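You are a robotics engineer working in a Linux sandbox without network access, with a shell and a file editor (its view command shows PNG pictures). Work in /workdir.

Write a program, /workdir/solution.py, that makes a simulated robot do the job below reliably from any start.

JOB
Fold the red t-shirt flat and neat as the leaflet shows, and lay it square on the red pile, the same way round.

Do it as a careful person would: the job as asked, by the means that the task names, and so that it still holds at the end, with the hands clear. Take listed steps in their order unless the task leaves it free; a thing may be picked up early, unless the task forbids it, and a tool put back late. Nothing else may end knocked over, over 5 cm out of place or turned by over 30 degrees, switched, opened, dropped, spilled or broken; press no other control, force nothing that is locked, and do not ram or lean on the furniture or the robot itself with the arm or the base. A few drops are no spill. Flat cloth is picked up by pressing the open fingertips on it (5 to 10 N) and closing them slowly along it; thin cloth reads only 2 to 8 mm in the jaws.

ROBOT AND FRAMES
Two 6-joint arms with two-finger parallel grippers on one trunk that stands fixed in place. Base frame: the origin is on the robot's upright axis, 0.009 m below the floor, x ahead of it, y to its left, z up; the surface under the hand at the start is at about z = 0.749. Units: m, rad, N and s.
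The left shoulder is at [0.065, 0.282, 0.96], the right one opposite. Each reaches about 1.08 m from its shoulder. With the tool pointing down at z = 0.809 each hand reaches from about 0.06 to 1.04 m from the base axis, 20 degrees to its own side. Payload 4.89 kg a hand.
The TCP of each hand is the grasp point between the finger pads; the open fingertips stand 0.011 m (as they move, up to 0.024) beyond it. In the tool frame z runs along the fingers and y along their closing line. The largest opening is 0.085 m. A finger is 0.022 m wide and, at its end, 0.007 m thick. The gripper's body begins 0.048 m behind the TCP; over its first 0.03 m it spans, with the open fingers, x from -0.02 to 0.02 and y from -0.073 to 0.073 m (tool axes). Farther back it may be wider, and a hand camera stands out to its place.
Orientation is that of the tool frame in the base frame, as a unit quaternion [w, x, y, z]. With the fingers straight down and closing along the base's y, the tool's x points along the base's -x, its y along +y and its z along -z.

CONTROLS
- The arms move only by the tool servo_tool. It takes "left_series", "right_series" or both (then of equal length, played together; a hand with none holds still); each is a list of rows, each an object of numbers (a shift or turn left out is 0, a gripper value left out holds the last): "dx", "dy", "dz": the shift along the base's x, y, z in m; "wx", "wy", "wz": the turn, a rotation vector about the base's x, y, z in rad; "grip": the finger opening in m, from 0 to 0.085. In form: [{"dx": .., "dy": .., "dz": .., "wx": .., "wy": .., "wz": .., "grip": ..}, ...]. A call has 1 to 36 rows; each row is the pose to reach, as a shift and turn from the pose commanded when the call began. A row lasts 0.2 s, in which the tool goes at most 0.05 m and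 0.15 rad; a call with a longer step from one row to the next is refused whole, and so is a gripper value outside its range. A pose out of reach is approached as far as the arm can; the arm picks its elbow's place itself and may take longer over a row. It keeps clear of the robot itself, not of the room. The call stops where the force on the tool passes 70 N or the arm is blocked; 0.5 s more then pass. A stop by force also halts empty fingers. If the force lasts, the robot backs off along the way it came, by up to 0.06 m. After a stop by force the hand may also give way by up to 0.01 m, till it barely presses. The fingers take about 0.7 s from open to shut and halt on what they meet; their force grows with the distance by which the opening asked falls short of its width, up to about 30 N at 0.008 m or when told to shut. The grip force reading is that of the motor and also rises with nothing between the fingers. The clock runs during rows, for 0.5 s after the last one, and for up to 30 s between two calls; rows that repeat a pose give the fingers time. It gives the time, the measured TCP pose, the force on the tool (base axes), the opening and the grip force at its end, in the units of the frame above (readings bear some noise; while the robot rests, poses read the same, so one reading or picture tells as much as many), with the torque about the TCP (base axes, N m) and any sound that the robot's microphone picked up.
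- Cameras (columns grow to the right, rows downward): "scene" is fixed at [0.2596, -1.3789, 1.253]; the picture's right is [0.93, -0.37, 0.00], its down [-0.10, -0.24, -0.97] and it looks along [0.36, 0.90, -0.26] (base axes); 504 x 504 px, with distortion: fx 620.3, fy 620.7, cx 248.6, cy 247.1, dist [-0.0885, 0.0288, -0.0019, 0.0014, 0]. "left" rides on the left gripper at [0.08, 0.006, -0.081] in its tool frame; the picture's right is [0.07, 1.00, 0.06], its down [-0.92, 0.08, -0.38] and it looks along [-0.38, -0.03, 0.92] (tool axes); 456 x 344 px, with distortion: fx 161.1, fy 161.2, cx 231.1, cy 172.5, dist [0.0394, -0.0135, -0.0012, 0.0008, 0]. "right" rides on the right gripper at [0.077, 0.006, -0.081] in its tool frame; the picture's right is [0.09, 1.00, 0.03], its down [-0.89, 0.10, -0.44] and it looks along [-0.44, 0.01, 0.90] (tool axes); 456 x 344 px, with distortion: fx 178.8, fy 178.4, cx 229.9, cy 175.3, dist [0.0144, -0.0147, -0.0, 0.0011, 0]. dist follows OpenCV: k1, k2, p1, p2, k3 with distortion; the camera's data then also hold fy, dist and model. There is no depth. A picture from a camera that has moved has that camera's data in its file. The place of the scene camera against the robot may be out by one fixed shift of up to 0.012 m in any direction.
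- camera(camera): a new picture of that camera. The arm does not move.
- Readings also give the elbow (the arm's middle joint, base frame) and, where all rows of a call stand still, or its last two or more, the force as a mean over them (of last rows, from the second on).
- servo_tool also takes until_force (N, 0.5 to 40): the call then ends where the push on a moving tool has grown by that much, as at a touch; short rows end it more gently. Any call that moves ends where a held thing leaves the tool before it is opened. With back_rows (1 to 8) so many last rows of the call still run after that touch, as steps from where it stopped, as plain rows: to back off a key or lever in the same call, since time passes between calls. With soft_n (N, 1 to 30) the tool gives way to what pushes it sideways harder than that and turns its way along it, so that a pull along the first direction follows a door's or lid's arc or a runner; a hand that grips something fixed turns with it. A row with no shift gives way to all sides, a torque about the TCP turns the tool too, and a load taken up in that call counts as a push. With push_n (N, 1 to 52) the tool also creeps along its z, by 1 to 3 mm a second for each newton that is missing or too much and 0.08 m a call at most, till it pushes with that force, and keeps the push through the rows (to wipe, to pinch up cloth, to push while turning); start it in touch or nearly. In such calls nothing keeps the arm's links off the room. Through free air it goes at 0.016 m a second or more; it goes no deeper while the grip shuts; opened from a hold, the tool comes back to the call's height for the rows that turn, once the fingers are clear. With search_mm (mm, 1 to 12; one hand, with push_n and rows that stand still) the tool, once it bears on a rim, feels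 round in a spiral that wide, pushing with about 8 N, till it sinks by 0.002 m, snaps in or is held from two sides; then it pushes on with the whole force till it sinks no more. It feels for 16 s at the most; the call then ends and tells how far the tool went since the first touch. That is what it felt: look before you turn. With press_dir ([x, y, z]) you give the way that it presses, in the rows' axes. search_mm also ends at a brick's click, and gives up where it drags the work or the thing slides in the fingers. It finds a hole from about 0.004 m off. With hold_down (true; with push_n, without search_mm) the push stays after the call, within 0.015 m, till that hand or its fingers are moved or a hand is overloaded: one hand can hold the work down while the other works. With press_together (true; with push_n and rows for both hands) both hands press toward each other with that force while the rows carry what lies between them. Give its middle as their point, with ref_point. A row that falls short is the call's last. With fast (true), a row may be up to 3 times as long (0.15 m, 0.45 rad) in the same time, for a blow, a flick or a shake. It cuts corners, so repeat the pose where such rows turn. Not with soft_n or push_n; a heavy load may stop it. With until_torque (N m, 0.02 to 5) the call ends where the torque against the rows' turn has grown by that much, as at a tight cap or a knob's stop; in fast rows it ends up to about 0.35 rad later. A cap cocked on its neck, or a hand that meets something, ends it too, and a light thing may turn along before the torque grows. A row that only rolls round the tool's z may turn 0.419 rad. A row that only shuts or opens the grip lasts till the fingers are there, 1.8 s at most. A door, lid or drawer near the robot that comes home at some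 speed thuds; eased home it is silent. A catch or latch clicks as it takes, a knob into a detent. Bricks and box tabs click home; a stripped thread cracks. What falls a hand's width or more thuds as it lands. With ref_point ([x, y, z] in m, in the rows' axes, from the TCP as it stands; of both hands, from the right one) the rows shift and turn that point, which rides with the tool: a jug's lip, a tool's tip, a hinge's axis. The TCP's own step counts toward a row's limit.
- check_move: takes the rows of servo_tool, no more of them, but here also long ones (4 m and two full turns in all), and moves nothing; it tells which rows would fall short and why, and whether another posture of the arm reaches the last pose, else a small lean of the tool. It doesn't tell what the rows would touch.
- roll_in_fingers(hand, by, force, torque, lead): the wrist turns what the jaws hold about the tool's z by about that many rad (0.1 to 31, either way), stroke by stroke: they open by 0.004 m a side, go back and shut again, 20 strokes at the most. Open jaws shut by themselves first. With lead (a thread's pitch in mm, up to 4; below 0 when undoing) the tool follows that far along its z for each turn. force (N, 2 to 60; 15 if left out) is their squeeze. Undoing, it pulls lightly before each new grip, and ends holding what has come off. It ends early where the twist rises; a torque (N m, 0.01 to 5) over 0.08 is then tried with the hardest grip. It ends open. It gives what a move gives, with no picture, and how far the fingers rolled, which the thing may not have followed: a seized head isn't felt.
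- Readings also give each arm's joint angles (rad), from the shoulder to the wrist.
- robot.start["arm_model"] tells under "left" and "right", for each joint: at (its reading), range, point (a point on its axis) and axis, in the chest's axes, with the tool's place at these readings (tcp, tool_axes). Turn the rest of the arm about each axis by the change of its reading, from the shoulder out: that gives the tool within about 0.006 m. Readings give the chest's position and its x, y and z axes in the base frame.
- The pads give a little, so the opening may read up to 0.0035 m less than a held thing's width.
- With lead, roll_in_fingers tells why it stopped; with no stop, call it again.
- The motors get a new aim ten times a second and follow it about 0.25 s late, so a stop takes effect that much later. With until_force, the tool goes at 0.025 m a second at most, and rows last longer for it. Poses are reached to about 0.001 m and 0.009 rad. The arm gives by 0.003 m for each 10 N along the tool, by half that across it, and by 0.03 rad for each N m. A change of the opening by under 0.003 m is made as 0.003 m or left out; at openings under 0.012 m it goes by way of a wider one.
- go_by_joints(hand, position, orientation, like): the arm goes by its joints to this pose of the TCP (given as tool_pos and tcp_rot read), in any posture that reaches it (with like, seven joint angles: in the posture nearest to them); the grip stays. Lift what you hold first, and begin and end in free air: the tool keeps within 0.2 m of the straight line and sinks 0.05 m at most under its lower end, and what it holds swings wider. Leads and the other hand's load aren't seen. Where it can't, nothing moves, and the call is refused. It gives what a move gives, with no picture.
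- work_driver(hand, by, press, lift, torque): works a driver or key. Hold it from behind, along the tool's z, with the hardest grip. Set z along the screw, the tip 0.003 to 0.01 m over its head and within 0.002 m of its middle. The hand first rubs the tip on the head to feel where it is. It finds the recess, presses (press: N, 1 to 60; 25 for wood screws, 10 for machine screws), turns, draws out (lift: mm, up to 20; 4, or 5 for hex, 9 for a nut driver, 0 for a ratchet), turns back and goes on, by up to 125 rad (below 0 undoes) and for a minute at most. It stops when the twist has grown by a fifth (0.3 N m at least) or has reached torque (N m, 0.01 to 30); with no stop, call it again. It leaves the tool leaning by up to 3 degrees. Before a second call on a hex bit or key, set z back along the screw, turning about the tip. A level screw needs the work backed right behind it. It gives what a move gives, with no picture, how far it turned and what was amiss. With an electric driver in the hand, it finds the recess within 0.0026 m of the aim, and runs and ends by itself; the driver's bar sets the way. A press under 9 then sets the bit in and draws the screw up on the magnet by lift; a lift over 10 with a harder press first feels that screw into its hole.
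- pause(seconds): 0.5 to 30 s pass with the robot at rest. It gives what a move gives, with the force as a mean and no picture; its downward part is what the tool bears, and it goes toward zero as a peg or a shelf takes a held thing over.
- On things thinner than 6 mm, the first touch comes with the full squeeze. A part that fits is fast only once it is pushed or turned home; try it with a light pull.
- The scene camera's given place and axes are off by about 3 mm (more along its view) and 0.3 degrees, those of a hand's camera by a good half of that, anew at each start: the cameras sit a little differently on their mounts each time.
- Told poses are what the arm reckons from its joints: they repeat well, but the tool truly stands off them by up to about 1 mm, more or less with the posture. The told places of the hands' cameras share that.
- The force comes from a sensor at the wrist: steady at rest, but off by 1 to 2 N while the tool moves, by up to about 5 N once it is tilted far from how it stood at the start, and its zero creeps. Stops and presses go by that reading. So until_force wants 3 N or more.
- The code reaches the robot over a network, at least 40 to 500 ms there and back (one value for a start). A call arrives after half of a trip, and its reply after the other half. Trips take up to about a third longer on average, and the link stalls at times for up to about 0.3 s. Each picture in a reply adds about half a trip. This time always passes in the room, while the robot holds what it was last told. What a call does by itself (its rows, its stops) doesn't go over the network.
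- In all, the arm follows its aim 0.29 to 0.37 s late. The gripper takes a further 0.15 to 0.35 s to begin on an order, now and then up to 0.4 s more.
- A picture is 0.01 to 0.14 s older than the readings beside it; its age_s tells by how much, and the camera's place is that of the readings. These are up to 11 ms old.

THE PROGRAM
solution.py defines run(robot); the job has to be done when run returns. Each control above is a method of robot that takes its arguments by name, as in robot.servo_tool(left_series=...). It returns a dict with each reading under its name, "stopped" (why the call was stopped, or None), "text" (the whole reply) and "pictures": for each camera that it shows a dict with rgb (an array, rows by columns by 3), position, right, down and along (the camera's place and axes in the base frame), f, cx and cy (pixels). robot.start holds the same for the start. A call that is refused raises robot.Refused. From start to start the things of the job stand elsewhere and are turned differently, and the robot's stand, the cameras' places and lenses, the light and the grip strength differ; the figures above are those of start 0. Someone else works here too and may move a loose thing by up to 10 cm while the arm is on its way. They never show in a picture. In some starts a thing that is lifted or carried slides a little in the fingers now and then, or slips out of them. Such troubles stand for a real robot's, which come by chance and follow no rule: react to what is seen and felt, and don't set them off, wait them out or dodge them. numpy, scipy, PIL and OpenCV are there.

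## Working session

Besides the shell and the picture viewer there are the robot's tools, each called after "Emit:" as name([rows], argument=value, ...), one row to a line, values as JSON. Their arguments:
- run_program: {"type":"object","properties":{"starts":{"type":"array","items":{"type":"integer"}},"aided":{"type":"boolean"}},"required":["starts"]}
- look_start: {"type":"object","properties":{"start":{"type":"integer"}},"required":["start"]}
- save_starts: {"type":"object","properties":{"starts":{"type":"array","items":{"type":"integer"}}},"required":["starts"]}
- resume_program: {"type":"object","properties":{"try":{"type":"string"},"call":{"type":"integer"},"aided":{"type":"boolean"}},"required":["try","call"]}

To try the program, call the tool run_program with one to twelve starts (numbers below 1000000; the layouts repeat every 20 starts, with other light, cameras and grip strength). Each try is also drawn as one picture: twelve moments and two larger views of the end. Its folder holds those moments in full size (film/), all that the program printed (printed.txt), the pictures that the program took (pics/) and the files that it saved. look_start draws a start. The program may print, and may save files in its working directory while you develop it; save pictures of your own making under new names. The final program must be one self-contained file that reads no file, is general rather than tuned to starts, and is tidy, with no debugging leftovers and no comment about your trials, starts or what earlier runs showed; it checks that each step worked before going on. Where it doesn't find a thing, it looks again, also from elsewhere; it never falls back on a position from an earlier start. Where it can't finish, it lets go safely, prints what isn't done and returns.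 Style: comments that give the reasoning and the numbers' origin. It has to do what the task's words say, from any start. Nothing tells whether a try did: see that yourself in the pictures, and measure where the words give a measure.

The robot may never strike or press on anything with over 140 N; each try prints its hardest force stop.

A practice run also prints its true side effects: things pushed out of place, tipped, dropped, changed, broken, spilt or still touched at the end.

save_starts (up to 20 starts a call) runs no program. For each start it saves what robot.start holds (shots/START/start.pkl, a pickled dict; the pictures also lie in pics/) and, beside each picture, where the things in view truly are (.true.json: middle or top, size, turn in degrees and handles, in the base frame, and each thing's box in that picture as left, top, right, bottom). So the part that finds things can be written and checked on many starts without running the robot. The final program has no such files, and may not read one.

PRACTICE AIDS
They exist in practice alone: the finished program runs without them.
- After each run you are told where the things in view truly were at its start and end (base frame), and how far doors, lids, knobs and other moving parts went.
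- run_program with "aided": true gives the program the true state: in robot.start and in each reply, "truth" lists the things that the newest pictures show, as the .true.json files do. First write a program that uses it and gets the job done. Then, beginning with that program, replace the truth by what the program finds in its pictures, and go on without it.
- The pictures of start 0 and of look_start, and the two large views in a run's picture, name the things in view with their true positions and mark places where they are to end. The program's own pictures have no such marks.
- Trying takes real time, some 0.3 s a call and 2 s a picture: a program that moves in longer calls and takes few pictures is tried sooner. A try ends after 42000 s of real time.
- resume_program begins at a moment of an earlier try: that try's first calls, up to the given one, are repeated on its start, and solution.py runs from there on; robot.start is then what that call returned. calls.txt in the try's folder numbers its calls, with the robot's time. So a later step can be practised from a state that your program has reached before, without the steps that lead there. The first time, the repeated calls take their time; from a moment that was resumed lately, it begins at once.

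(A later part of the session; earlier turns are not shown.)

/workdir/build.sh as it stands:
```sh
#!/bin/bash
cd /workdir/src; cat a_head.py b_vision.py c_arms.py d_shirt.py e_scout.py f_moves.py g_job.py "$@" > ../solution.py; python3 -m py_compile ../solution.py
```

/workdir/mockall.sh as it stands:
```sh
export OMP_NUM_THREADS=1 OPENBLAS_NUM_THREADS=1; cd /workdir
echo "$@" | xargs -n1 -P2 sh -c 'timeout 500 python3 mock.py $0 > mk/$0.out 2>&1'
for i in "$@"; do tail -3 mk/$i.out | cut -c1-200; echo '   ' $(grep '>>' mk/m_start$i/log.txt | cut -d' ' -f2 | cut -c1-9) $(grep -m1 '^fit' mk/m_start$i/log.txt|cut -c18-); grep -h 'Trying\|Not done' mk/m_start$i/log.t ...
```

```bash
cd /workdir && cat src/c_arms.py | head -330
```

```text
# ---------------------------------------------------------------- the arms' shape and reach
#
# A pose is six numbers: the place of the shut fingertips, the yaw of the line along which
# the fingers close (0: along y), and the level direction in which the fingers lean, as long
# as their angle from the vertical. Blending such numbers never winds the wrist the long way.

# Lengths between the joint axes, from robot.start['arm_model'].
UPPER_ARM, FOREARM, WRIST_INSET, WRIST_LINK, WRIST_TO_TCP = 0.425, 0.392, 0.134, 0.100, 0.242
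TCP_TO_TIP = 0.024
REACH = UPPER_ARM + FOREARM - 0.008     # short of the straight elbow, where the arm crawls
FULL_LENGTH = np.hypot(REACH + np.hypot(WRIST_TO_TCP + TCP_TO_TIP, WRIST_LINK), WRIST_INSET)
ROLL_RANGE = 2.9                        # the last joint ends at 3.05 rad
BALLS = np.array([0.06, 0.06, 0.06, 0.07, 0.07, 0.05, 0.05, 0.05,    # upper arm, elbow, forearm
                  0.06, 0.06, 0.06, 0.05, 0.045,                     # wrist and gripper body
                  0.03, 0.026, 0.026, 0.02])                         # camera, knuckles, fingers
# The robot keeps an arm 3 cm off the other's upper arm, and a gripper 5.5 cm.
GUARD = np.outer(np.arange(len(BALLS)) < 4, np.where(np.arange(len(BALLS)) < 11, 0.03, 0.055))
NEAREST = BALLS + BALLS[:, None] + np.maximum(GUARD, GUARD.T)
UP = np.array([0, 0, 1.0])


def rotation_of(poses):
    """The tool's axes as columns: turned by the yaw while pointing down, then leaned."""
    yaw, lean = poses[..., 3], poses[..., 4:]
    angle = np.hypot(lean[..., :1], lean[..., 1:])
    fingers = np.concatenate([lean * np.sinc(angle / np.pi), -np.cos(angle)], -1)
    closing = np.stack([-np.sin(yaw), np.cos(yaw), 0 * yaw], -1)
    closing -= dot(closing, fingers)[..., None] * (fingers - UP) / (1 + np.cos(angle))
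    return np.stack([np.cross(closing, fingers), closing, fingers], -1)


def pose_from(tcp, rotation):
    fingers = rotation[:, 2]
    slope = np.hypot(*fingers[:2])
    pose = np.r_[tcp + TCP_TO_TIP * fingers, 0, fingers[:2] * np.arctan2(slope, -fingers[2]) / max(slope, 1e-9)]
    rest = rotation_of(pose).T @ rotation
    pose[3] = -angle_of(rest[:, 0])
    return pose


def pose_at(xy, z, closing, lean=(0, 0)):
    """The pose with the fingertips at a place, closing along a level direction."""
    return np.r_[xy, z, angle_of(closing) - np.pi / 2, lean]


def raised(pose, by):
    return pose + np.r_[0, 0, by, 0, 0, 0]


def turned(poses, by):
    return poses + np.r_[0, 0, 0, by, 0, 0]


def withdrawn(poses):
    """Where hands go after letting go: back along their fingers, then up."""
    back = np.array(poses)
    back[..., :3] -= 0.045 * rotation_of(back)[..., 2]
    return np.stack([back, raised(back, 0.08)], -2)


def tip_rise(opening):
    """How far open fingertips stand back from shut ones: 13 mm wide open, on 57 mm links."""
    return 0.057 - np.sqrt(0.057 ** 2 - (opening / 2 - 0.0063) ** 2)


class Arm:
    """Where an arm's links are in a pose, elbow up."""

    def __init__(self, hand, start):
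        self.side = SIDE[hand]
        self.base = np.add(start['arm_model'][hand]['point'][0], start['chest position'])

    def shape(self, poses):
        """Middles of balls that cover the arm, its overreach, and its joints' spare travel."""
        rotation = rotation_of(poses)
        tool_x, tool_y, tool_z = np.moveaxis(rotation, -1, 0)
        tip = poses[..., :3]
        wrist = tip - (WRIST_TO_TCP + TCP_TO_TIP) * tool_z
        out = wrist - self.base
        radius = np.maximum(np.hypot(out[..., 0], out[..., 1]), 0.14)
        bearing = np.arctan2(out[..., 1], out[..., 0]) + self.side * np.arcsin(WRIST_INSET / radius)
        ahead = np.stack([np.cos(bearing), np.sin(bearing), 0 * bearing], -1)
        across = np.cross(UP, ahead)
        link = np.cross(tool_z, across)
        off_singular = np.sqrt(dot(link, link))
        link /= np.maximum(off_singular, 1e-6)[..., None]
        knee = wrist - WRIST_LINK * link
        run, rise = dot(knee - self.base, ahead), knee[..., 2] - self.base[2]
        span = np.hypot(run, rise)
        lift = np.arctan2(rise, run) + np.arccos(np.clip(
            (UPPER_ARM ** 2 + span ** 2 - FOREARM ** 2) / (2 * UPPER_ARM * span), -1, 1))
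        upper = UPPER_ARM * (np.cos(lift)[..., None] * ahead + np.sin(lift)[..., None] * UP)
        inset = -self.side * WRIST_INSET * across
        elbow, end = self.base + upper, knee - inset
        balls = [self.base + inset + f * upper for f in (0.05, 0.38, 0.7, 1)]
        balls += [elbow + f * (end - elbow) for f in (0, 0.25, 0.5, 0.75, 1)]
        balls += [knee, wrist, tip - 0.19 * tool_z, tip - 0.12 * tool_z, tip - 0.11 * tool_z + 0.085 * tool_x,
                  tip - 0.075 * tool_z + 0.04 * tool_y, tip - 0.075 * tool_z - 0.04 * tool_y, tip - 0.02 * tool_z]
        roll = np.arctan2(-dot(link, tool_y), -dot(link, tool_x))
        wound = poses[..., 3] - bearing
        roll = wound + wrap(roll - wound)
        balls = np.stack(balls, -2)
        off_trunk = np.sqrt(balls[..., 0] ** 2 + balls[..., 1] ** 2) - BALLS - np.where(balls[..., 2] < 1.1, 0.1, 0.04)
        spare = np.minimum.reduce([span - 0.25, radius - 0.25, 0.3 * (off_singular - 0.45),
                                   0.3 * (ROLL_RANGE - np.abs(roll)), off_trunk.min(-1)])
        return balls, span - REACH, spare

    def drawn_in(self, poses, margin=0):
        """The poses, each brought toward the shoulder by as much as it is out of reach."""
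        poses = np.array(poses, float)
        for _ in range(4):
            out = poses[..., :2] - self.base[:2]
            over = np.maximum(self.shape(poses)[1] + margin, 0)
            poses[..., :2] -= out * (over / np.linalg.norm(out, axis=-1))[..., None]
        return poses


def gap_between(balls, other):
    apart = np.sqrt(np.abs((balls ** 2).sum(-1)[..., :, None] + (other ** 2).sum(-1)[..., None, :]
                           - 2 * balls @ np.swapaxes(other, -1, -2)))
    return (apart - NEAREST).min((-1, -2))


# The share of the shirt that may hang over the table's rim. Cloth slides on the table with a
# third of its load, and the rim adds to that, so it would slip off with a share of 0.36.
OVERHANG = 0.27


class Room:
    """What has been found out about the table and the things on it."""

    def __init__(self):
        self.z = ROUGH_TABLE_Z
        self.table = self.leaflet = self.pile = None
        self.pile_height = 0.065
        self.berth = 0.018         # beside the pile: its shirts lie that far askew, and shift at a touch

    @contextlib.contextmanager
    def imagine(self, **things):
        """Plan as if these things stood otherwise."""
        known = dict(vars(self))
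        vars(self).update(things)
        try:
            yield
        finally:

    def gap(self, balls):
        """The least clearance of an arm from the things; fingers may come down on table and pile."""
        height = balls[..., 2] - self.z
        gap = (height - BALLS)[..., :-1].min(-1) + 0.015
        if self.pile:
            off_pile = self.pile.outside(balls)
            berth = self.berth * (off_pile[..., -1:] > 0)
            apart = np.maximum(off_pile, height - self.pile_height + 0.015 - berth) - berth
            gap = np.minimum(gap, (apart - BALLS)[..., :-1].min(-1))
            # Tall furniture stands a good 0.1 m beyond the table's end that is farther from the pile;
            # beside the robot its handles nearly halve that distance.
            ahead, aside = self.table.coordinates(balls)
            beyond = -np.sign(self.table.local(self.pile.centre)[1]) * aside - TABLE_SIZE[1] / 2
            gap = np.minimum(gap, (np.where(ahead < -0.55, 0.06, 0.1) - beyond - BALLS).min(-1))
        if self.leaflet:
            behind_foot = self.leaflet.coordinates(balls)[0] + LEAFLET_SIZE[0] / 2
            off_face = (height * LEAFLET_LEAN - behind_foot * LEAFLET_HEIGHT) / np.hypot(LEAFLET_LEAN, LEAFLET_HEIGHT)
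            apart = np.maximum.reduce([self.leaflet.outside(balls), height - LEAFLET_HEIGHT, off_face])
            gap = np.minimum(gap, (apart - BALLS).min(-1) - 0.015)
        return gap

    def clear(self, points):
        """How far points on the table are from the pile and the leaflet."""
        return np.minimum(self.pile.outside(points), self.leaflet.outside(points) - 0.01)

    def free(self, points):
        """How far they are from those and from the table's rim."""
        return np.minimum(-self.table.outside(points), self.clear(points))

    def hanging(self, rims):
        """The share of an outline's depth that lies beyond the table's rim."""
        beyond = self.table.outside(rims)
        return beyond.max(-1) / np.ptp(beyond, axis=-1)

    def spots(self, margin):
        """Places on the table, 3 cm apart, with that much free room around them."""
        spots = self.table.world(lattice(*(np.arange(-size / 2, size / 2, 0.03) for size in TABLE_SIZE)))
        return spots[self.free(spots) > margin]

    def headings(self, degrees):
        return self.table.angle + np.radians(np.arange(0, 360, degrees))

    def places(self, outline, angles):
        """Frames in which cloth of this outline stays on the table and off the other things, and
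        the cost of a narrow fit in each."""
        middle, rim = outline.mean(0), outline[::12]
        spots = self.spots(0.08)
        spots = spots[np.linalg.norm(spots, axis=1) < 1.05]
        frames = []
        for angle in angles:
            turn = Frame((0, 0), angle)
            rims = spots[:, None] + turn.world(rim - middle)
            roomy = (self.clear(rims).min(-1) > 0.015) & (self.hanging(rims) < OVERHANG)
            frames += [Frame(spot - turn.world(middle), angle) for spot in spots[roomy]]
        free = np.array([self.free(frame.world(rim)).min() for frame in frames])
        return np.array(frames), np.interp(free, (-0.13, -0.08, 0.015, 0.05), (25, 10, 0.7, 0))


# ---------------------------------------------------------------- choosing hands and leans

IMPOSSIBLE = 100.0
LEVEL_LEANS = np.radians(sorted(range(-64, 65, 8), key=abs))
FREE_LEANS = np.array([[0, 0]] + [np.radians(tilt) * heading(a) for tilt in (12, 25, 40, 58)
                                  for a in np.radians(np.arange(0, 360, 36))])
LONGEST_LEAN = np.arctan2(WRIST_TO_TCP + TCP_TO_TIP, WRIST_LINK)    # puts the hand in line with the arm
STRETCHES = np.array([0.25, 0.45, 0.6, 0.75, 0.88, 1])              # shares of the way to that lean


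def tightness(gap):
    """The cost of a clearance: nothing from 4 cm on, and prohibitive below zero."""
    return np.where(gap < 0, IMPOSSIBLE * (1 - gap), (np.maximum(0.04 - gap, 0) / 0.04) ** 2)


class Planner:
    """Fits wished-for tracks of poses to the arms.

    Fingers that press on the table must both touch it, so in a track's `pressed` stages a
    hand may lean only about its closing line; in the others any way. A hand may also be
    turned by half a turn, and by `turns` where the closing line is not critical: one list of
    angles for all tracks or one for each, which `turning` applies.
    """

    def __init__(self, arms, room):
        self.arms, self.room = arms, room

    def choices(self, hand, tracks, pressed):
        """For tracks (..., stage, 6): poses (..., stage, lean, 6), their balls and their costs."""
        arm = self.arms[hand]
        tracks = np.array(tracks, float)
        yaw = np.unwrap(tracks[..., 3], axis=-1)
        out = tracks[..., :2] - arm.base[:2]
        wound = yaw - np.arctan2(out[..., 1], out[..., 0]) - 0.2 * arm.side
        middle = (wound.max(-1, keepdims=True) + wound.min(-1, keepdims=True)) / 2
        tracks[..., 3] = yaw + wrap(middle) - middle
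        longest = LONGEST_LEAN * out / np.linalg.norm(out, axis=-1, keepdims=True) - tracks[..., 4:]
        leans = np.concatenate([np.broadcast_to(FREE_LEANS, tracks.shape[:-1] + FREE_LEANS.shape),
                                STRETCHES[:, None] * longest[..., None, :]], -2)
        level = np.resize(LEVEL_LEANS, leans.shape[-2])[:, None]
        weight, on_table = np.ones((tracks.shape[-2], 1)), np.ones(leans.shape[:-1])
        for stage in pressed:
            leans[..., stage, :, :] = level * np.moveaxis(heading(tracks[..., stage, 3]), 0, -1)[..., None, :]
            weight[stage] = 8
            on_table[..., stage, :] = -4 * self.room.table.outside(tracks[..., stage, None, :])
        poses = np.repeat(tracks[..., None, :], leans.shape[-2], -2)
        poses[..., 4:] += leans
        balls, over, spare = arm.shape(poses)
        gap = np.minimum.reduce([self.room.gap(balls), spare, -4 * over, on_table])
        return poses, balls, tightness(gap) + weight * (leans ** 2).sum(-1)

    def at_arms_length(self, tracks):
        """Which of many sets of tracks (set, track, stage, 6) stay within the arms' full length."""
        near = {hand: np.linalg.norm(tracks[..., :3] - arm.base, axis=-1).max(-1) < FULL_LENGTH
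                for hand, arm in self.arms.items()}
        return np.any([np.all([near[hand][:, k] for k, hand in enumerate(order)], 0)
                       for order in itertools.permutations(HANDS, tracks.shape[1])], 0)

    def ways(self, hand, tracks, turns=(0,), pressed=(0,), turning=turned, held=False):
        """For each way to turn a hand: its least cost, that of the turn itself, and its choices."""
        for turn, half in itertools.product(turns, (0,) if held else (0, np.pi)):
            poses, balls, costs = self.choices(hand, turned(turning(tracks, turn), half), pressed)
            yield 3 * turn ** 2 + costs.min(-1).sum(-1), 3 * turn ** 2, poses, balls, costs

    def alone(self, hand, tracks, **options):
        """The cost of many tracks (..., stage, 6) for an arm, if the other were not there."""
        return np.min([way[0] for way in self.ways(hand, tracks, **options)], 0)

    def rough_cost(self, tracks, turns=(0,), **options):
        """The cost of many sets of tracks (set, track, stage, 6), the arms taken one by one."""
        costs = [{hand: self.alone(hand, track, turns=angles, **options) for hand in HANDS}
                 for track, angles in zip(tracks.swapaxes(0, 1), itertools.cycle(np.atleast_2d(turns)))]
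        return np.min([sum(cost[hand] for cost, hand in zip(costs, order))
                       for order in itertools.permutations(HANDS, len(costs))], 0)

    def step_costs(self, frames, tracks_in, **options):
        """The rough cost of a step in each frame. Most are ruled out by the arms' length alone."""
        tracks = np.array([tracks_in(frame, self.room.z) for frame in frames])
        costs = np.full(len(frames), 10 * IMPOSSIBLE)
        near = np.flatnonzero(self.at_arms_length(tracks)) if len(frames) else []
        for first in range(0, len(near), 60):
            costs[near[first:first + 60]] = self.rough_cost(tracks[near[first:first + 60]], **options)
        return costs

    def plan(self, tracks, turns=(0,), orders=None, **options):
        """The cheapest way to follow one or two tracks: its cost, and poses for each hand.

        `orders` lists which hands may take the tracks. With `held`, the yaws stay as given.
        """
        best = (np.inf, None)
        for order in orders or itertools.permutations(HANDS, len(tracks)):
            ways = [self.ways(*each, **options) for each in zip(order, tracks, itertools.cycle(np.atleast_2d(turns)))]
            for pair in sorted(itertools.product(*ways), key=lambda pair: sum(way[0] for way in pair))[:12]:
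                if sum(way[0] for way in pair) >= best[0] or best[1] and max(way[0] for way in pair) > IMPOSSIBLE:
                    break
                cost, poses = self.together(order, [way[2:] for way in pair])
                cost += sum(way[1] for way in pair)
                if cost < best[0]:
                    best = (cost, dict(zip(order, poses)))
        return best

    def demand(self, tracks, **options):
        cost, plan = self.plan(tracks, **options)
        if cost > IMPOSSIBLE:
            raise Setback('the arms cannot reach for the next step')
        return plan

    def best(self, options, tracks_of, tries=25, **settings):
        """Of options given as (rough cost, further cost, option), the cheapest that can be planned:
        its whole cost, the plan and the option."""
        best = (IMPOSSIBLE, None, None)
        for count, (rough, further, option) in enumerate(sorted(options, key=lambda o: o[0] + o[1])):
            if rough + further >= best[0] or count > tries * (1 if best[1] else 20):
                break
            cost, plan = self.plan(tracks_of(option), **settings)
            if cost + further < best[0]:
                best = (cost + further, plan, option)
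        return best

    def gap(self, order, poses):
        """The least clearance of these hands in poses (hand, ..., 6), from all that limits them."""
        shapes = [self.arms[hand].shape(part) for hand, part in zip(order, poses)]
        gaps = [np.minimum.reduce([self.room.gap(balls), spare, -4 * over]) for balls, over, spare in shapes]
        return np.minimum.reduce(gaps + [gap_between(shapes[0][0], other[0]) for other in shapes[1:]])
```

```bash
cd /workdir && sed -n 331,600p src/c_arms.py
```

```text
    def together(self, order, ways):
        """Stage by stage, the leans that keep the arms apart, on the way too, and change least."""
        total, chosen = 0, []
        extra = np.zeros((len(ways), 1, 2))
        stages = len(ways[0][0])
        for stage in range(stages):
            poses, balls, costs = (np.array([way[k][stage] for way in ways]) for k in range(3))
            leans = poses[..., 4:] - poses[:, :1, 4:]
            costs += 0.5 * ((leans - extra) ** 2).sum(-1)
            for thorough in (False, True):
                if thorough:
                    joint = costs[0] if len(ways) == 1 else (
                        costs[0][:, None] + costs[1] + tightness(gap_between(balls[0][:, None], balls[1])))
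                    picks = np.array(np.unravel_index(np.argsort(joint, axis=None)[:40], joint.shape))
                else:
                    picks = costs.argmin(1, keepdims=True)
                ends = np.take_along_axis(poses, picks[..., None], 1)[:, :, None]
                before = chosen[-1][:, None, None] if chosen else ends
                passed = before + (ends - before) * np.linspace(0.2, 1, 5)[:, None]
                if chosen and stage == stages - 1:
                    away = [self.arms[hand].drawn_in(withdrawn(end[:, 0]), 0.01) for hand, end in zip(order, ends)]
                    passed = np.concatenate([passed, away], 2)
                gap = self.gap(order, passed).min(-1)
                cost = np.take_along_axis(costs, picks, 1).sum(0) + tightness(gap)
                if gap[0] > 0.035 or costs.min(1).max() > IMPOSSIBLE:
                    break
            total += cost.min()
            extra = np.take_along_axis(leans, picks[:, cost.argmin(), None, None], 1)
            chosen.append(ends[:, cost.argmin(), 0])
            if total > IMPOSSIBLE:
                break
        return total, np.swapaxes(chosen, 0, 1)


# ---------------------------------------------------------------- moving and looking

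ROW_SHIFT, ROW_TURN, CALL_ROWS = 0.044, 0.14, 36      # just inside servo_tool's limits
WIDE_OPEN = 0.085
HOVER = 0.13                                          # clears the heap and shows the camera the cloth below
PRESS_N = 7                                           # the task asks for 5 to 10 N on cloth


class Hands:
    """The robot's controls in terms of poses."""

    def __init__(self, robot, room):
        self.robot, self.room = robot, room
        self.arms = {hand: Arm(hand, robot.start) for hand in HANDS}
        self.pose = {}
        self.stalls = 0            # moves that were held up since the hands last came through
        self.chance = np.random.default_rng(0)
        self.note(robot.start)
        # A picture is clear from its top edge to the fingertips, 30 degrees ahead of the tool's
        # axis. This is how far ahead of that axis the middle of the clear part lies.
        self.squint = {}
        for hand in HANDS:
            camera = robot.start['pictures'][hand]
            pitch = np.arcsin(-rotation_of(self.pose[hand])[:, 0] @ camera['along'])
            self.squint[hand] = (np.radians(30) + pitch - np.arctan2(camera['cy'], camera['f'])) / 2

    def note(self, reply):
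        self.reply = reply
        for hand in HANDS:
            rotation = Rotation.from_quat(np.roll(reply[hand + '_tcp_rot'], -1)).as_matrix()
            # Of the yaws a whole turn apart, only one lies within the last joint's range.
            pose = pose_from(np.array(reply[hand + '_tool_pos']), rotation)
            poses = pose + np.outer((0, 1, -1), (0, 0, 0, 2 * np.pi, 0, 0))
            self.pose[hand] = poses[self.arms[hand].shape(poses)[2].argmax()]

    def width(self, hand):
        return self.reply[hand + '_width']

    def force(self, hand):
        return np.array(self.reply[hand + '_ft_force'])

    def home(self, hand):
        """Where a hand waits: as far out to its own side as the room allows."""
        arm = self.arms[hand]
        poses = np.array([np.r_[arm.base + [0.42, aside * arm.side, 0.17], 0, 0, 0]
                          for aside in np.arange(0.03 if self.room.pile else -WRIST_INSET, -0.26, -0.02)])
        return poses[np.minimum(self.room.gap(arm.shape(poses)[0]), 0.04).argmax()]

    def blend(self, tracks, pace=ROW_SHIFT):
        """Poses row by row from where the hands are through the stages of their tracks."""
        stops = np.array([np.vstack([self.pose[hand], track]) for hand, track in tracks.items()])
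        paces = np.broadcast_to(pace, stops.shape[1] - 1)
        rows = []
        for k, step in enumerate(paces):
            leg = stops[:, k + 1] - stops[:, k]
            turn = np.hypot(leg[:, 3], np.linalg.norm(leg[:, 4:], axis=1)).max() * 1.15
            count = int(np.ceil(max(np.linalg.norm(leg[:, :3], axis=1).max() / step,
                                    turn / (ROW_TURN * max(1, step / ROW_SHIFT)), 1)))
            rows += [stops[:, k] + leg * (n + 1) / count for n in range(count)]
        return dict(zip(tracks, np.swapaxes(rows, 0, 1)))

    def play(self, rows, grip=None, **options):
        """Run rows of poses; `grip` is one opening or one for each row. True if a touch ended it."""
        count = len(next(iter(rows.values())))
        for first in range(0, count, CALL_ROWS):
            part = slice(first, first + CALL_ROWS)
            series = {}
            for hand, poses in rows.items():
                poses = np.vstack([self.pose[hand], poses[part]])
                rotation = rotation_of(poses)
                tcp = poses[:, :3] - TCP_TO_TIP * rotation[:, :, 2]
                steps = np.c_[tcp[1:] - tcp[0], Rotation.from_matrix(rotation[1:] @ rotation[0].T).as_rotvec()]
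                if grip is not None:
                    steps = np.c_[steps, np.broadcast_to(grip, count)[part]]
                series[hand + '_series'] = [dict(zip(('dx', 'dy', 'dz', 'wx', 'wy', 'wz', 'grip'), step))
                                            for step in steps.tolist()]
            try:
                self.note(self.robot.servo_tool(**series, **options))
                trouble = self.reply['stopped']
            except self.robot.Refused as refusal:
                trouble = f'a move was refused: {refusal}'
            if trouble and 'as much as was asked' in trouble:
                return True
            short = max(np.linalg.norm(self.pose[hand][:3] - poses[part][-1][:3]) for hand, poses in rows.items())
            if trouble or short > 0.015 and 'push_n' not in options:
                self.stalls += 1
                raise Setback(trouble or f'a hand fell short by {short:.3f} m')
        return False

    def eased(self, rows):
        """The rows, cut finer where one arm follows close upon the other. The robot keeps each
        arm off where the other truly is, and that lags its aim by nearly two rows."""
        count = len(next(iter(rows.values())))
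        poses = {hand: np.vstack([self.pose[hand], rows.get(hand, [self.pose[hand]] * count)]) for hand in HANDS}
        left, right = (self.arms[hand].shape(poses[hand])[0] for hand in HANDS)
        late = np.maximum(np.arange(count) - 1, 0)
        gap = np.minimum(gap_between(left[1:], right[late]), gap_between(left[late], right[1:]))
        closing = gap < np.minimum(gap_between(left[1:], right[1:]) - 0.01, 0.015)
        parts = np.where(ndimage.binary_dilation(closing, iterations=2), 4, 1)
        times = np.cumsum(np.repeat(1 / parts, parts))
        return {hand: interp1d(range(count + 1), poses[hand], axis=0)(times) for hand in rows}

    def follow(self, tracks, pace=ROW_SHIFT, grip=None, **options):
        if np.max(pace) > ROW_SHIFT:
            options['fast'] = True
        return self.play(self.eased(self.blend(tracks, pace)), grip, **options)

    def clearance(self, rows):
        """The gap in each row of poses, for the arms against each other and the things."""
        shapes = [self.arms[hand].shape(rows.get(hand, self.pose[hand])) for hand in HANDS]
        left, right = (np.minimum(self.room.gap(balls), spare + 0.02) for balls, _, spare in shapes)
        return np.minimum(gap_between(shapes[0][0], shapes[1][0]), np.minimum(left, right))

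    def within_reach(self, rows):
        return {hand: self.arms[hand].drawn_in(poses) for hand, poses in rows.items()}

    def plain_ways(self, hand, goal):
        """A hand's ways to a goal: up to one of two heights, across early, late, evenly or by its home, and down."""
        for height in (HOVER, 0.34):
            leave, arrive = (raised(pose, max(0, self.room.z + height - pose[2])) for pose in (self.pose[hand], goal))
            for middle in ((leave + arrive) / 2, arrive, leave, self.home(hand)):
                yield self.pose[hand], leave, middle, arrive, goal

    def way_to(self, goals):
        """Tracks to both hands' goals. The best of the plain ways is bent at random for as long as
        it is tight, and the more the oftener the arms have just been held up."""
        ways = np.array(list(itertools.product(*(self.plain_ways(hand, goals[hand]) for hand in HANDS))))
        wanted = 0.03 + 0.015 * min(self.stalls, 3)
        shares = (1 - np.cos(np.linspace(0, np.pi, 15)))[:, None] / 2
        for attempt in range(30):
            legs = np.diff(ways, axis=2)
            passed = ways[:, :, :-1, None] + legs[:, :, :, None] * shares
            gaps = self.clearance(self.within_reach(dict(zip(HANDS, passed.swapaxes(0, 1))))).clip(max=wanted)
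            length = np.maximum(np.linalg.norm(legs[..., :3], axis=-1), np.linalg.norm(legs[..., 3:], axis=-1) / 3)
            best = np.argmax(gaps.min((1, 2)) + gaps.mean((1, 2)) - 0.005 * length.max(1).sum(1))
            way, gaps = ways[best], gaps[best].ravel()
            if gaps.min() > min(gaps[0], gaps[-1], 0.02) - 0.001 and attempt >= 5 * self.stalls:
                break
            ways = np.repeat([way], 48, 0)
            bends = self.chance.normal(size=(47, 2, 3, 6)) * (self.chance.random((47, 2, 3, 1)) < 0.4)
            ways[1:, :, 1:4] += bends * [0.03, 0.03, 0.03, 0.15, 0.15, 0.15]
            ways[:, :, 1:4, 2] = ways[:, :, 1:4, 2].clip(self.room.z + HOVER)
        if gaps.min() < min(gaps[0], 0) - 0.01:
            raise Setback('no clear way for the hands')
        return dict(zip(HANDS, way[:, 1:]))

    def go(self, goals, grip=None, then=None):
        """Bring empty hands to poses through free air. A hand with no goal makes way, also for
        the tracks `then` that are to follow."""
        goals = dict(goals)
        for hand in HANDS:
            if hand not in goals:
                other, = goals
                ahead = self.blend({other: np.vstack([goals[other], *(then or {}).values()])})[other]
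                crowded = gap_between(self.arms[other].shape(ahead)[0], self.arms[hand].shape(self.pose[hand])[0])
                goals[hand] = self.home(hand) if crowded.min() < 0.08 else self.pose[hand]
        self.play(self.eased(self.within_reach(self.blend(self.way_to(goals), 0.04))), grip)
        self.stalls = 0

    def picture(self, hand):
        """A picture from a hand's camera, with a mask of what the robot itself hides in it."""
        picture = dict(self.robot.camera(camera=hand)['pictures'][hand])
        rows, cols = picture['rgb'].shape[:2]
        pixels = np.stack(np.meshgrid(np.arange(1.5, cols, 4), np.arange(1.5, rows, 4)), -1)
        lens = np.array([[picture['f'], 0, picture['cx']], [0, picture.get('fy', picture['f']), picture['cy']], [0, 0, 1]])
        flat = cv2.undistortPoints(pixels.reshape(-1, 1, 2), lens, np.array(picture.get('dist', (0,) * 5), float))[:, 0]
        rays = np.c_[flat, np.ones(len(flat))] @ np.array([picture['right'], picture['down'], picture['along']])
        rays /= np.linalg.norm(rays, axis=1, keepdims=True)
        # Its own fingers hide all beyond the line from the lens over the fingertips' edge.
        rotation = rotation_of(self.pose[hand])
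        to_edge = (self.pose[hand][:3] - picture['position']) @ rotation + [0.015, 0, 0.002]
        in_tool = rays @ rotation
        hidden = in_tool[:, 0] * to_edge[2] < in_tool[:, 2] * to_edge[0]
        for other in HANDS:
            balls = self.arms[other].shape(self.pose[other])[0] - picture['position']
            for ball, radius in list(zip(balls, BALLS + 0.025))[:9 if other == hand else None]:
                hidden |= rays @ ball > np.sqrt(max(ball @ ball - radius ** 2, 0))
        picture['hidden'] = cv2.resize(hidden.reshape(pixels.shape[:2]).astype(np.uint8), (cols, rows),
                                       interpolation=cv2.INTER_NEAREST)
        return picture

    def viewpoint(self, hand, target, height, over=None):
        """A pose from which a hand's camera sees the target from as nearly above `over` as the
        arm allows, and its cost."""
        arm = self.arms[hand]
        over = target if over is None else over
        out = unit(over - arm.base[:2])
        back, turn, tilt, higher = lattice(np.arange(-0.06, 0.7, 0.03), np.radians([0, 25, -25, 50, -50]),
                                           np.radians([0, 7]), [0, 0.08, 0.16]).reshape(-1, 4).T
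        lens = np.c_[over - back[:, None] * out, self.room.z + height + higher]
        yaw = angle_of(out) + turn
        aim = target - lens[:, :2]
        slope = np.maximum(np.linalg.norm(aim, axis=1), 1e-6)
        lean = aim * (np.arctan2(slope, height + higher) / slope)[:, None] + (heading(yaw) * (tilt - self.squint[hand])).T
        poses = np.c_[lens, yaw, lean]
        poses[:, :3] += rotation_of(poses) @ [-0.078, 0, 0.105]
        balls, too_far, spare = arm.shape(poses)
        cost = (0.1 * tightness(np.minimum.reduce([self.room.gap(balls), spare, -4 * too_far]))
                + np.abs(back) + 0.02 * np.abs(turn) + 0.3 * tilt + 0.6 * higher)
        return cost.min(), poses[cost.argmin()]

    def look(self, target, height, over=None, hands=HANDS):
        """A picture of a place on the table, taken by the hand that has the better view."""
        views = {hand: self.viewpoint(hand, target, height, over) for hand in hands}
        hand = min(views, key=lambda hand: views[hand][0] + 0.05 * np.linalg.norm(views[hand][1][:3] - self.home(hand)[:3]))
        goals = {other: self.home(other) for other in HANDS}
        goals[hand] = views[hand][1]
        self.go(goals)
        return self.picture(hand)
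```

```bash
cd /workdir && cp -r src src_bak7 && ./build.sh dev.py x2.py && time ./mockall.sh 39 0 7 19
```

```text
  !! arms 7 -0.018 pinch lift shake_out
room 39 sim 1031 awake 361 cpu 123 on pile [-0.121 -0.103] [0.125 0.102]
    shake_out lay_by_he fold_side fold_side fold_hem put_on_pi push_home push_home push_home push_home push_home push_home push_home push_home push_home push_home push_home push_home push_home push_home push_home push_home push_home push_home push_home push_home push_home push_home push_home push_home push_home push_home push_home push_home push_home push_home push_home push_home push_home push_home push_home push_home push_home push_home push_home push_home push_home push_home push_home push_home push_home push_home push_home push_home push_home push_home push_home push_home push_home push_home push_home push_home push_home push_home push_home push_home 0.006 [ 0.635 -0.092] 189.1
      1 Not done: putting the pile back (it took too many steps).
room 0 sim 1033 awake 364 cpu 94 on pile [-0.12  -0.101] [0.126 0.103]
    shake_out lay_by_he fold_side fold_side fold_hem put_on_pi push_home push_home push_home push_home push_home push_home push_home push_home push_home push_home push_home push_home push_home push_home push_home push_home push_home push_home push_home push_home push_home push_home push_home push_home push_home push_home push_home push_home push_home push_home push_home push_home push_home push_home push_home push_home push_home push_home push_home push_home push_home push_home push_home push_home push_home push_home push_home push_home push_home push_home push_home push_home push_home push_home push_home push_home push_home push_home push_home push_home 0.007 [0.689 0.036] 72.0
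      1 Not done: putting the pile back (it took too many steps).
room 7 sim 1085 awake 385 cpu 85 on pile [-0.12  -0.103] [0.126 0.102]
    shake_out lay_by_he fold_side fold_side fold_hem bring_wit fold_hem put_on_pi bring_wit put_on_pi push_home push_home push_home push_home push_home push_home push_home push_home push_home push_home push_home push_home push_home push_home push_home push_home push_home push_home push_home push_home push_home push_home push_home push_home push_home push_home push_home push_home push_home push_home push_home push_home push_home push_home push_home push_home push_home push_home push_home push_home push_home push_home push_home push_home push_home push_home push_home push_home push_home push_home push_home push_home push_home push_home push_home push_home push_home push_home push_home push_home 0.006 [ 0.75 -0.269] 245.4
      1 Not done: putting the pile back (it took too many steps).
room 19 sim 394 awake 170 cpu 66 on pile [-0.119 -0.102] [0.126 0.103]
    shake_out fetch bring_wit shake_out lay_by_he fold_side fold_side bring_wit fold_side fold_hem bring_wit fold_hem put_on_pi bring_wit push_home push_home push_home 0.007 [0.856 0.016] 174.5
real	3m10.191s
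user	5m58.034s
sys	0m4.671s
```

```bash
cd /workdir && cat src/e_scout.py src/d_shirt.py
```

```text
# ---------------------------------------------------------------- finding the things

PINCH_OPENING = 0.044
CLOTH_HEIGHT = 0.004           # the level of a flat shirt's rim: two layers


class Scout:
    """Looks and feels, and keeps the room's description up to date."""

    def __init__(self, hands, planner):
        self.hands, self.planner, self.room = hands, planner, hands.room
        self.shirt_at = self.pile_print = self.doubted = None

    def locate(self, pictures, overview):
        """Note where the table, the leaflet, the heap and the pile are. False if one is missing."""
        room = self.room
        shirts = find_shirts(pictures, room.z)
        if len(shirts) < 2:
            return False
        table = find_table([*pictures, overview], room.z, shirts[0])
        leaflet = find_leaflet([*pictures, overview], room.z, table)
        shirts = find_shirts(pictures, room.z, table)
        if len(shirts) < 2 or not leaflet:
            return False
        room.table, room.leaflet = table, leaflet
        self.shirt_at, room.pile = shirts[0], Frame(shirts[1], table.angle, (0.28, 0.28))
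        return True

    def survey(self):
        """Look around from above the leaflet's height till all is found, then feel the heights."""
        hands, room = self.hands, self.room
        pictures = []
        for ahead, aside in ((0.5, 0.22), (0.68, 0.25), (0.95, 0.3), (0.6, 0.6), (1.0, 0.0)):
            hands.go({hand: hands.viewpoint(hand, np.array([ahead, aside * SIDE[hand] - 0.1]), 0.65,
                                            np.array([0.65, 0.3 * SIDE[hand] - 0.05]))[1] for hand in HANDS}, WIDE_OPEN)
            pictures += [hands.picture(hand) for hand in HANDS]
            if len(pictures) > 4:
                overview = hands.robot.camera(camera='scene')['pictures']['scene']
                if self.locate(pictures, overview):
                    break
        else:
            raise GiveUp('the shirt, the pile and the leaflet were not all found')
        spots = room.spots(0.08)
        apart = np.linalg.norm(spots - self.shirt_at, axis=1)
        room.z = self.feel(spots[apart > 0.3], apart[apart > 0.3], room.z)
        self.locate(pictures, overview)
        room.pile_height = self.feel_pile()
        self.measure_pile()

    def feel(self, spots, dislike, rough_z):
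        """The height of the surface, by a touch at the handiest of some spots."""
        tracks = np.array([[[pose_at(spot, rough_z + 0.03, (0, 1))]] for spot in spots])
        cost, plan = self.planner.plan(tracks[np.argmin(self.planner.rough_cost(tracks) + dislike)])
        if cost > IMPOSSIBLE:
            raise GiveUp('the table or the pile is out of reach')
        (hand, (pose,)), = plan.items()
        self.hands.go({hand: pose}, PINCH_OPENING)
        touched = self.hands.follow({hand: [raised(pose, -0.065)]}, 0.002, until_force=4)
        # A leaning finger touches with the corner of its 22 mm wide tip.
        lean = np.linalg.norm(pose[4:])
        z = self.hands.pose[hand][2] + tip_rise(PINCH_OPENING) - 0.011 * np.sin(lean)
        self.hands.follow({hand: [raised(pose, 0.06)]})
        if not touched:
            raise Setback('no surface was felt where one was seen')
        return z

    def feel_pile(self):
        room = self.room
        return self.feel(room.pile.world([(0, 0), (-0.04, 0)]), [0, 0.1], room.z + room.pile_height) - room.z

    def sight_pile(self, shirt=None):
        """The pile's footprint and print. A shirt that was sighted is left out: close by, the two would merge."""
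        room = self.room
        for height, back in ((0.48, 0), (0.6, 0.05), (0.7, 0.15)):
            picture = self.hands.look(room.pile.centre, height, room.pile.centre - back * room.table.axes[0])
            if shirt:
                picture = greyed(picture, shirt.rim, room.z + CLOTH_HEIGHT)
            found = find_pile(picture, room.z + room.pile_height - 0.005, room.pile.centre)
            if found:
                return found
        raise Setback('the pile was not recognised')

    def measure_pile(self, shirt=None):
        self.room.pile, self.pile_print = self.sight_pile(shirt)

    def silhouette(self):
        """The rim of the pile and of what lies on it, in the pile's frame. Each half is seen from
        straight above its side, so that a flap that hangs down there shows as well."""
        room, pile = self.room, self.room.pile
        grid = Grid(pile.centre, 0.28, 0.002)
        halves = []
        for side in (1, -1):
            picture = self.hands.look(pile.world((0.02, side * pile.size[1] / 2)), 0.42)
            seen, _, _ = cloth_from_above(grid, [picture], room.z + room.pile_height - FOLDED_HEIGHT / 2,
                                          room.table.outside(grid.xy) < -0.005)
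            if not seen.any():
                raise Setback('the pile is no longer where it was seen')
            rim = pile.local(grid.outline(ndimage.binary_opening(seen, iterations=2)))
            halves.append(rim[side * rim[:, 1] > 0])
        return np.vstack(halves)

    def pile_has_moved(self, pictures):
        """Whether half of the pile's pizza print is missing from its place, as after a shift of 3 cm."""
        room = self.room
        grid = Grid(room.pile.centre, 0.3, 0.004)
        within = room.table.outside(grid.xy) < -0.06
        _, count, printed = cloth_from_above(grid, pictures, room.z + room.pile_height, within)
        return grid.read((count > 0) & ~printed[0], self.pile_print).mean() > 0.5

    def shirt_in(self, pictures):
        """The shirt in these pictures or None, and places at its rim that they do not show."""
        room = self.room
        grid = Grid(self.shirt_at, 0.6, 0.002)
        within = (room.table.outside(grid.xy) < 0.03) & (room.leaflet.outside(grid.xy) > 0)
        common, count, printed = cloth_from_above(grid, pictures, room.z + CLOTH_HEIGHT, within)
        common = ndimage.binary_opening(common & (room.pile.outside(grid.xy) > 0.012), iterations=2)
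        found = blobs(ndimage.binary_fill_holes(common), 0.012 / grid.cell ** 2)
        if not found:
            return None, []
        mask = max(found, key=np.sum)
        return Sight(grid, mask, printed), grid.xy[ndimage.binary_dilation(mask, iterations=4) & (count == 0)]

    def sight_shirt(self):
        """The whole shirt, from above and from either side, so that only its footprint counts;
        or None if it is not on the table."""
        hands, table = self.hands, self.room.table
        for target in (self.shirt_at, *table.world([(-0.1, 0.3), (-0.1, 0), (0.15, 0.2)])):
            self.shirt_at = target
            pictures = [hands.look(target, 0.62)]
            sight, unseen = self.shirt_in(pictures)
            if sight:
                break
        else:
            return None
        self.shirt_at = sight.centre
        radius = np.linalg.norm(sight.rim - sight.centre, axis=1).max()
        for hand in HANDS:
            over = sight.centre + [0, SIDE[hand] * min(radius + 0.03, 0.2)]
            pictures.append(hands.look(sight.centre, min(0.2 + 1.2 * radius, 0.55), over, [hand]))
        if self.pile_has_moved(pictures):
            with contextlib.suppress(Setback):      # the shirt may have fallen across it
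                self.measure_pile()
        for _ in range(4):
            sight, unseen = self.shirt_in(pictures)
            if not sight:
                break
            if not len(unseen):
                self.shirt_at = sight.centre
                return sight
            pictures.append(hands.look(unseen[len(unseen) // 2], 0.55))
        raise Setback('the shirt could not be seen whole')

    def check_unmoved(self, sight, poses):
        """A last look by hands that hover over these poses. High folds or the print can mislead so
        close a view, so it is left out when a new sighting has just proved it wrong."""
        if self.doubted and np.abs(sight.depth(self.doubted.rim)).mean() < 0.002:
            return
        if not all(self.still_there(sight, hand, pose[:2]) for hand, pose in poses.items()):
            self.doubted = sight
            raise Setback('the shirt is no longer where it was seen')

    def still_there(self, sight, hand, spot):
        """Whether the hand's camera shows the cloth around a spot as it was sighted."""
        grid = Grid(spot, 0.3, 0.002)
        colours, shown = grid.draw(self.hands.picture(hand), self.room.z + CLOTH_HEIGHT)
        depth = sight.grid.read(sight.depths, grid.xy)
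        bare = shown & (depth < 0) & (self.room.free(grid.xy) > 0)
        if bare.sum() < 1000:
            return True        # the other hand is in the way, and its own camera will tell
        seen = cloth(balanced(colours, bare))
        far = np.linalg.norm(grid.xy - spot, axis=-1)
        inside, beside = (seen[part][np.argsort(far[part])[:400]]
                          for part in (shown & (depth > 0.005), bare & (np.abs(depth + 0.011) < 0.005)))
        # High folds hide some of the table beside the rim, so that test is the milder one.
        return inside.sum() >= 0.9 * inside.size and beside.sum() <= 0.8 * beside.size


# ---------------------------------------------------------------- the shirt in the pictures
#
# The shirt's frame has its origin in the middle of the body and its first axis toward the
# collar. The outline was measured on the shirt lying flat.

LENGTH, HALF_WIDTH = 0.486, 0.171
TOP = LENGTH / 2
HALF_OUTLINE = np.array([(-TOP, HALF_WIDTH),                 # corner of the hem
                         (TOP - 0.197, HALF_WIDTH),          # armpit
                         (TOP - 0.197, 0.218),               # lower corner of the cuff
                         (TOP - 0.117, 0.264),               # upper corner of the cuff
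                         (TOP - 0.050, 0.150),               # shoulder
                         (TOP, 0.050),                       # side of the collar
                         (TOP - 0.008, 0.025)])              # back of the neck
OUTLINE = resample(np.vstack([HALF_OUTLINE, HALF_OUTLINE[::-1] * [1, -1]]))
SHIRT_AREA = cv2.contourArea(OUTLINE.astype(np.float32))
FOLDED_SIZE = (0.228, 0.2)     # half the length less what the crease takes up; the leaflet's width
FOLDED_HEIGHT = 0.025
TAPER = 0.025


def crease(along):
    """How far a side crease lies from the middle. The creases close in toward the hem, because the
    narrow flaps there unroll by some 2 cm when the folded shirt is turned over."""
    return 0.098 + TAPER * along


def folded_outline(sides, halved=False):
    """The outline with these sides (1: left, -1: right) folded in, and the hem up if halved."""
    along, across = OUTLINE.T
    for side in sides:
        across = side * np.minimum(side * across, crease(along.clip(0) if halved else along))
    # The hem fills in a part of the shoulders' slope.
    return resample(np.c_[(along + 0.018).clip(0.007, TOP) if halved else along, across])


def sleeveless(points):
    """An outline cut off at the shoulders: a sleeve that lies turned in is folded away just as well."""
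    widest = np.where(points[:, 0] > 0, HALF_OUTLINE[4, 1], np.inf)
    return np.c_[points[:, 0], points[:, 1].clip(-widest, widest)]


class Sight:
    """The shirt as seen from above."""

    def __init__(self, grid, mask, printed):
        self.grid, self.mask = grid, mask
        self.rim = grid.outline(mask)
        self.centre = grid.xy[mask].mean(0)
        self.area = mask.sum() * grid.cell ** 2
        self.depths = grid.cell * np.where(mask, ndimage.distance_transform_edt(mask) - 0.5,
                                           0.5 - ndimage.distance_transform_edt(~mask))
        self.pizza, self.letters = (grid.xy[(self.depths > -0.015) & part] for part in printed)

    def depth(self, points):
        """How far points lie inside the rim."""
        pixels = (np.atleast_2d(points) - self.grid.origin) / self.grid.cell
        return ndimage.map_coordinates(self.depths, pixels.T[::-1], order=1, mode='nearest')

    def edge(self, point, outward):
        """Where the line through a point leaves the cloth, as near that point as it does."""
        steps = np.arange(-0.08, 0.08, 0.001)
        inside = self.depth(point + steps[:, None] * outward) > 0
        leaves = steps[:-1][inside[:-1] & ~inside[1:]]
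        if not len(leaves):
            raise Setback('an edge of the shirt is not where it should be')
        return point + leaves[np.abs(leaves).argmin()] * outward

    def corners(self, arm=0.026, widest=np.radians(130)):
        """Where the rim juts out: its index there, the angle, and the direction into the cloth."""
        steps = round(arm / RIM_STEP)
        ahead, behind = (np.roll(self.rim, k, 0) - self.rim for k in (-steps, steps))
        angles = (angle_of(behind.T) - angle_of(ahead.T)) % (2 * np.pi)
        sharpest = angles == ndimage.minimum_filter1d(angles, 2 * steps + 1, mode='wrap')
        return [(k, angles[k], heading(angle_of(ahead[k]) + angles[k] / 2))
                for k in np.flatnonzero(sharpest & (angles < widest))]

    def hem(self):
        """The two corners of the hem, or None: a straight edge as long as the shirt is wide,
        from which both sides leave at right angles."""
        best = (1, None)
        for (first, *_), (second, *_) in itertools.permutations(self.corners(0.04), 2):
            rim = np.roll(self.rim, -first, 0)
            last = (second - first) % len(rim)
            along, inward = Frame(rim[0], angle_of(rim[last] - rim[0])).local(rim).T
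            if last + 90 < len(rim):
                width = along[last]
                sides = np.r_[along[-45:], along[last:last + 45] - width]
                flaw = max(abs(width - 2 * HALF_WIDTH + 0.015) / 0.05, np.abs(inward[:last]).max() / 0.04,
                           np.abs(sides).max() / 0.04, 0.06 / max(min(inward[-45], inward[last + 45]), 1e-3))
                if flaw < best[0]:
                    best = (flaw, rim[[0, last]])
        return best[1]

    def shows_front(self, hem):
        """Whether the print's lettering shows, which lies half way up the front.

        A collar end that has flopped over onto the back shows print too, but with the pizza
        nearer the hem. The counted part of the lettering covers some 550 cells.
        """
        up, across = hem.local(self.letters).T
        in_place = (np.abs(up - TOP) < 0.03) & (np.abs(np.abs(across) - 0.05) < 0.02)
        return in_place.sum() - (hem.local(self.pizza)[:, 0] < TOP - 0.03).sum() > 200

    def fit(self, outline, guess, table):
        """The shirt's frame if it has this outline, and the worst misfit either way.

        What hangs over the table's rim is left out.
        """
        def on_table(points):
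            return points[table.outside(frame.world(points)) < -0.012]

        body, frame = sleeveless(outline), guess
        shift = self.rim[table.outside(self.rim) < -0.012].mean(0) - guess.world(on_table(outline).mean(0))
        frame = Frame(guess.centre + shift, guess.angle)
        for scale in (0.02, 0.004):
            firm = on_table(outline[(body == outline).all(1)][::3])
            place = optimize.least_squares(lambda place: self.depth(Frame(place[:2], place[2]).world(firm)),
                                           np.r_[frame.centre, frame.angle], loss='cauchy', f_scale=scale, x_scale=(1, 1, 5)).x
            frame = Frame(place[:2], place[2])
        seen = sleeveless(frame.local(self.rim))
        return frame, max(cKDTree(one).query(on_table(other))[0].max() for one, other in ((body, seen), (seen, body)))


def find_pile(picture, z, near):
    """The pile's footprint, its first axis toward the collar, and the cells of its print; or None.

    The pizza slice points away from the collar, so its cells are skewed that way.
    """
    grid = Grid(near, 0.34, 0.002)
    colours, shown = grid.draw(picture, z)
    if shown.mean() < 0.2:
        return None
    colours = balanced(colours, shown)
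    red = ndimage.binary_opening(cloth(colours) & shown, iterations=2)
    found = blobs(ndimage.binary_opening(ndimage.binary_fill_holes(red), iterations=6), 0.035 / grid.cell ** 2)
    for blob in sorted(found, key=lambda blob: np.linalg.norm(grid.xy[blob].mean(0) - near))[:1]:
        slices = blobs(ndimage.binary_fill_holes(yellow(colours, red & blob)), 0.002 / grid.cell ** 2)
        centre, size, degrees = cv2.minAreaRect(grid.xy[blob].astype(np.float32))
        if slices and max(size) < 0.31 and shown[ndimage.binary_dilation(blob, iterations=3)].all():
            cells = grid.xy[max(slices, key=np.sum)]
            quarter = min(range(4), key=lambda k: np.mean(
                ((cells - cells.mean(0)) @ heading(np.radians(degrees + 90 * k))) ** 3))
            return Frame(centre, wrap(np.radians(degrees + 90 * quarter)), np.roll(size, quarter)), cells
    return None
```

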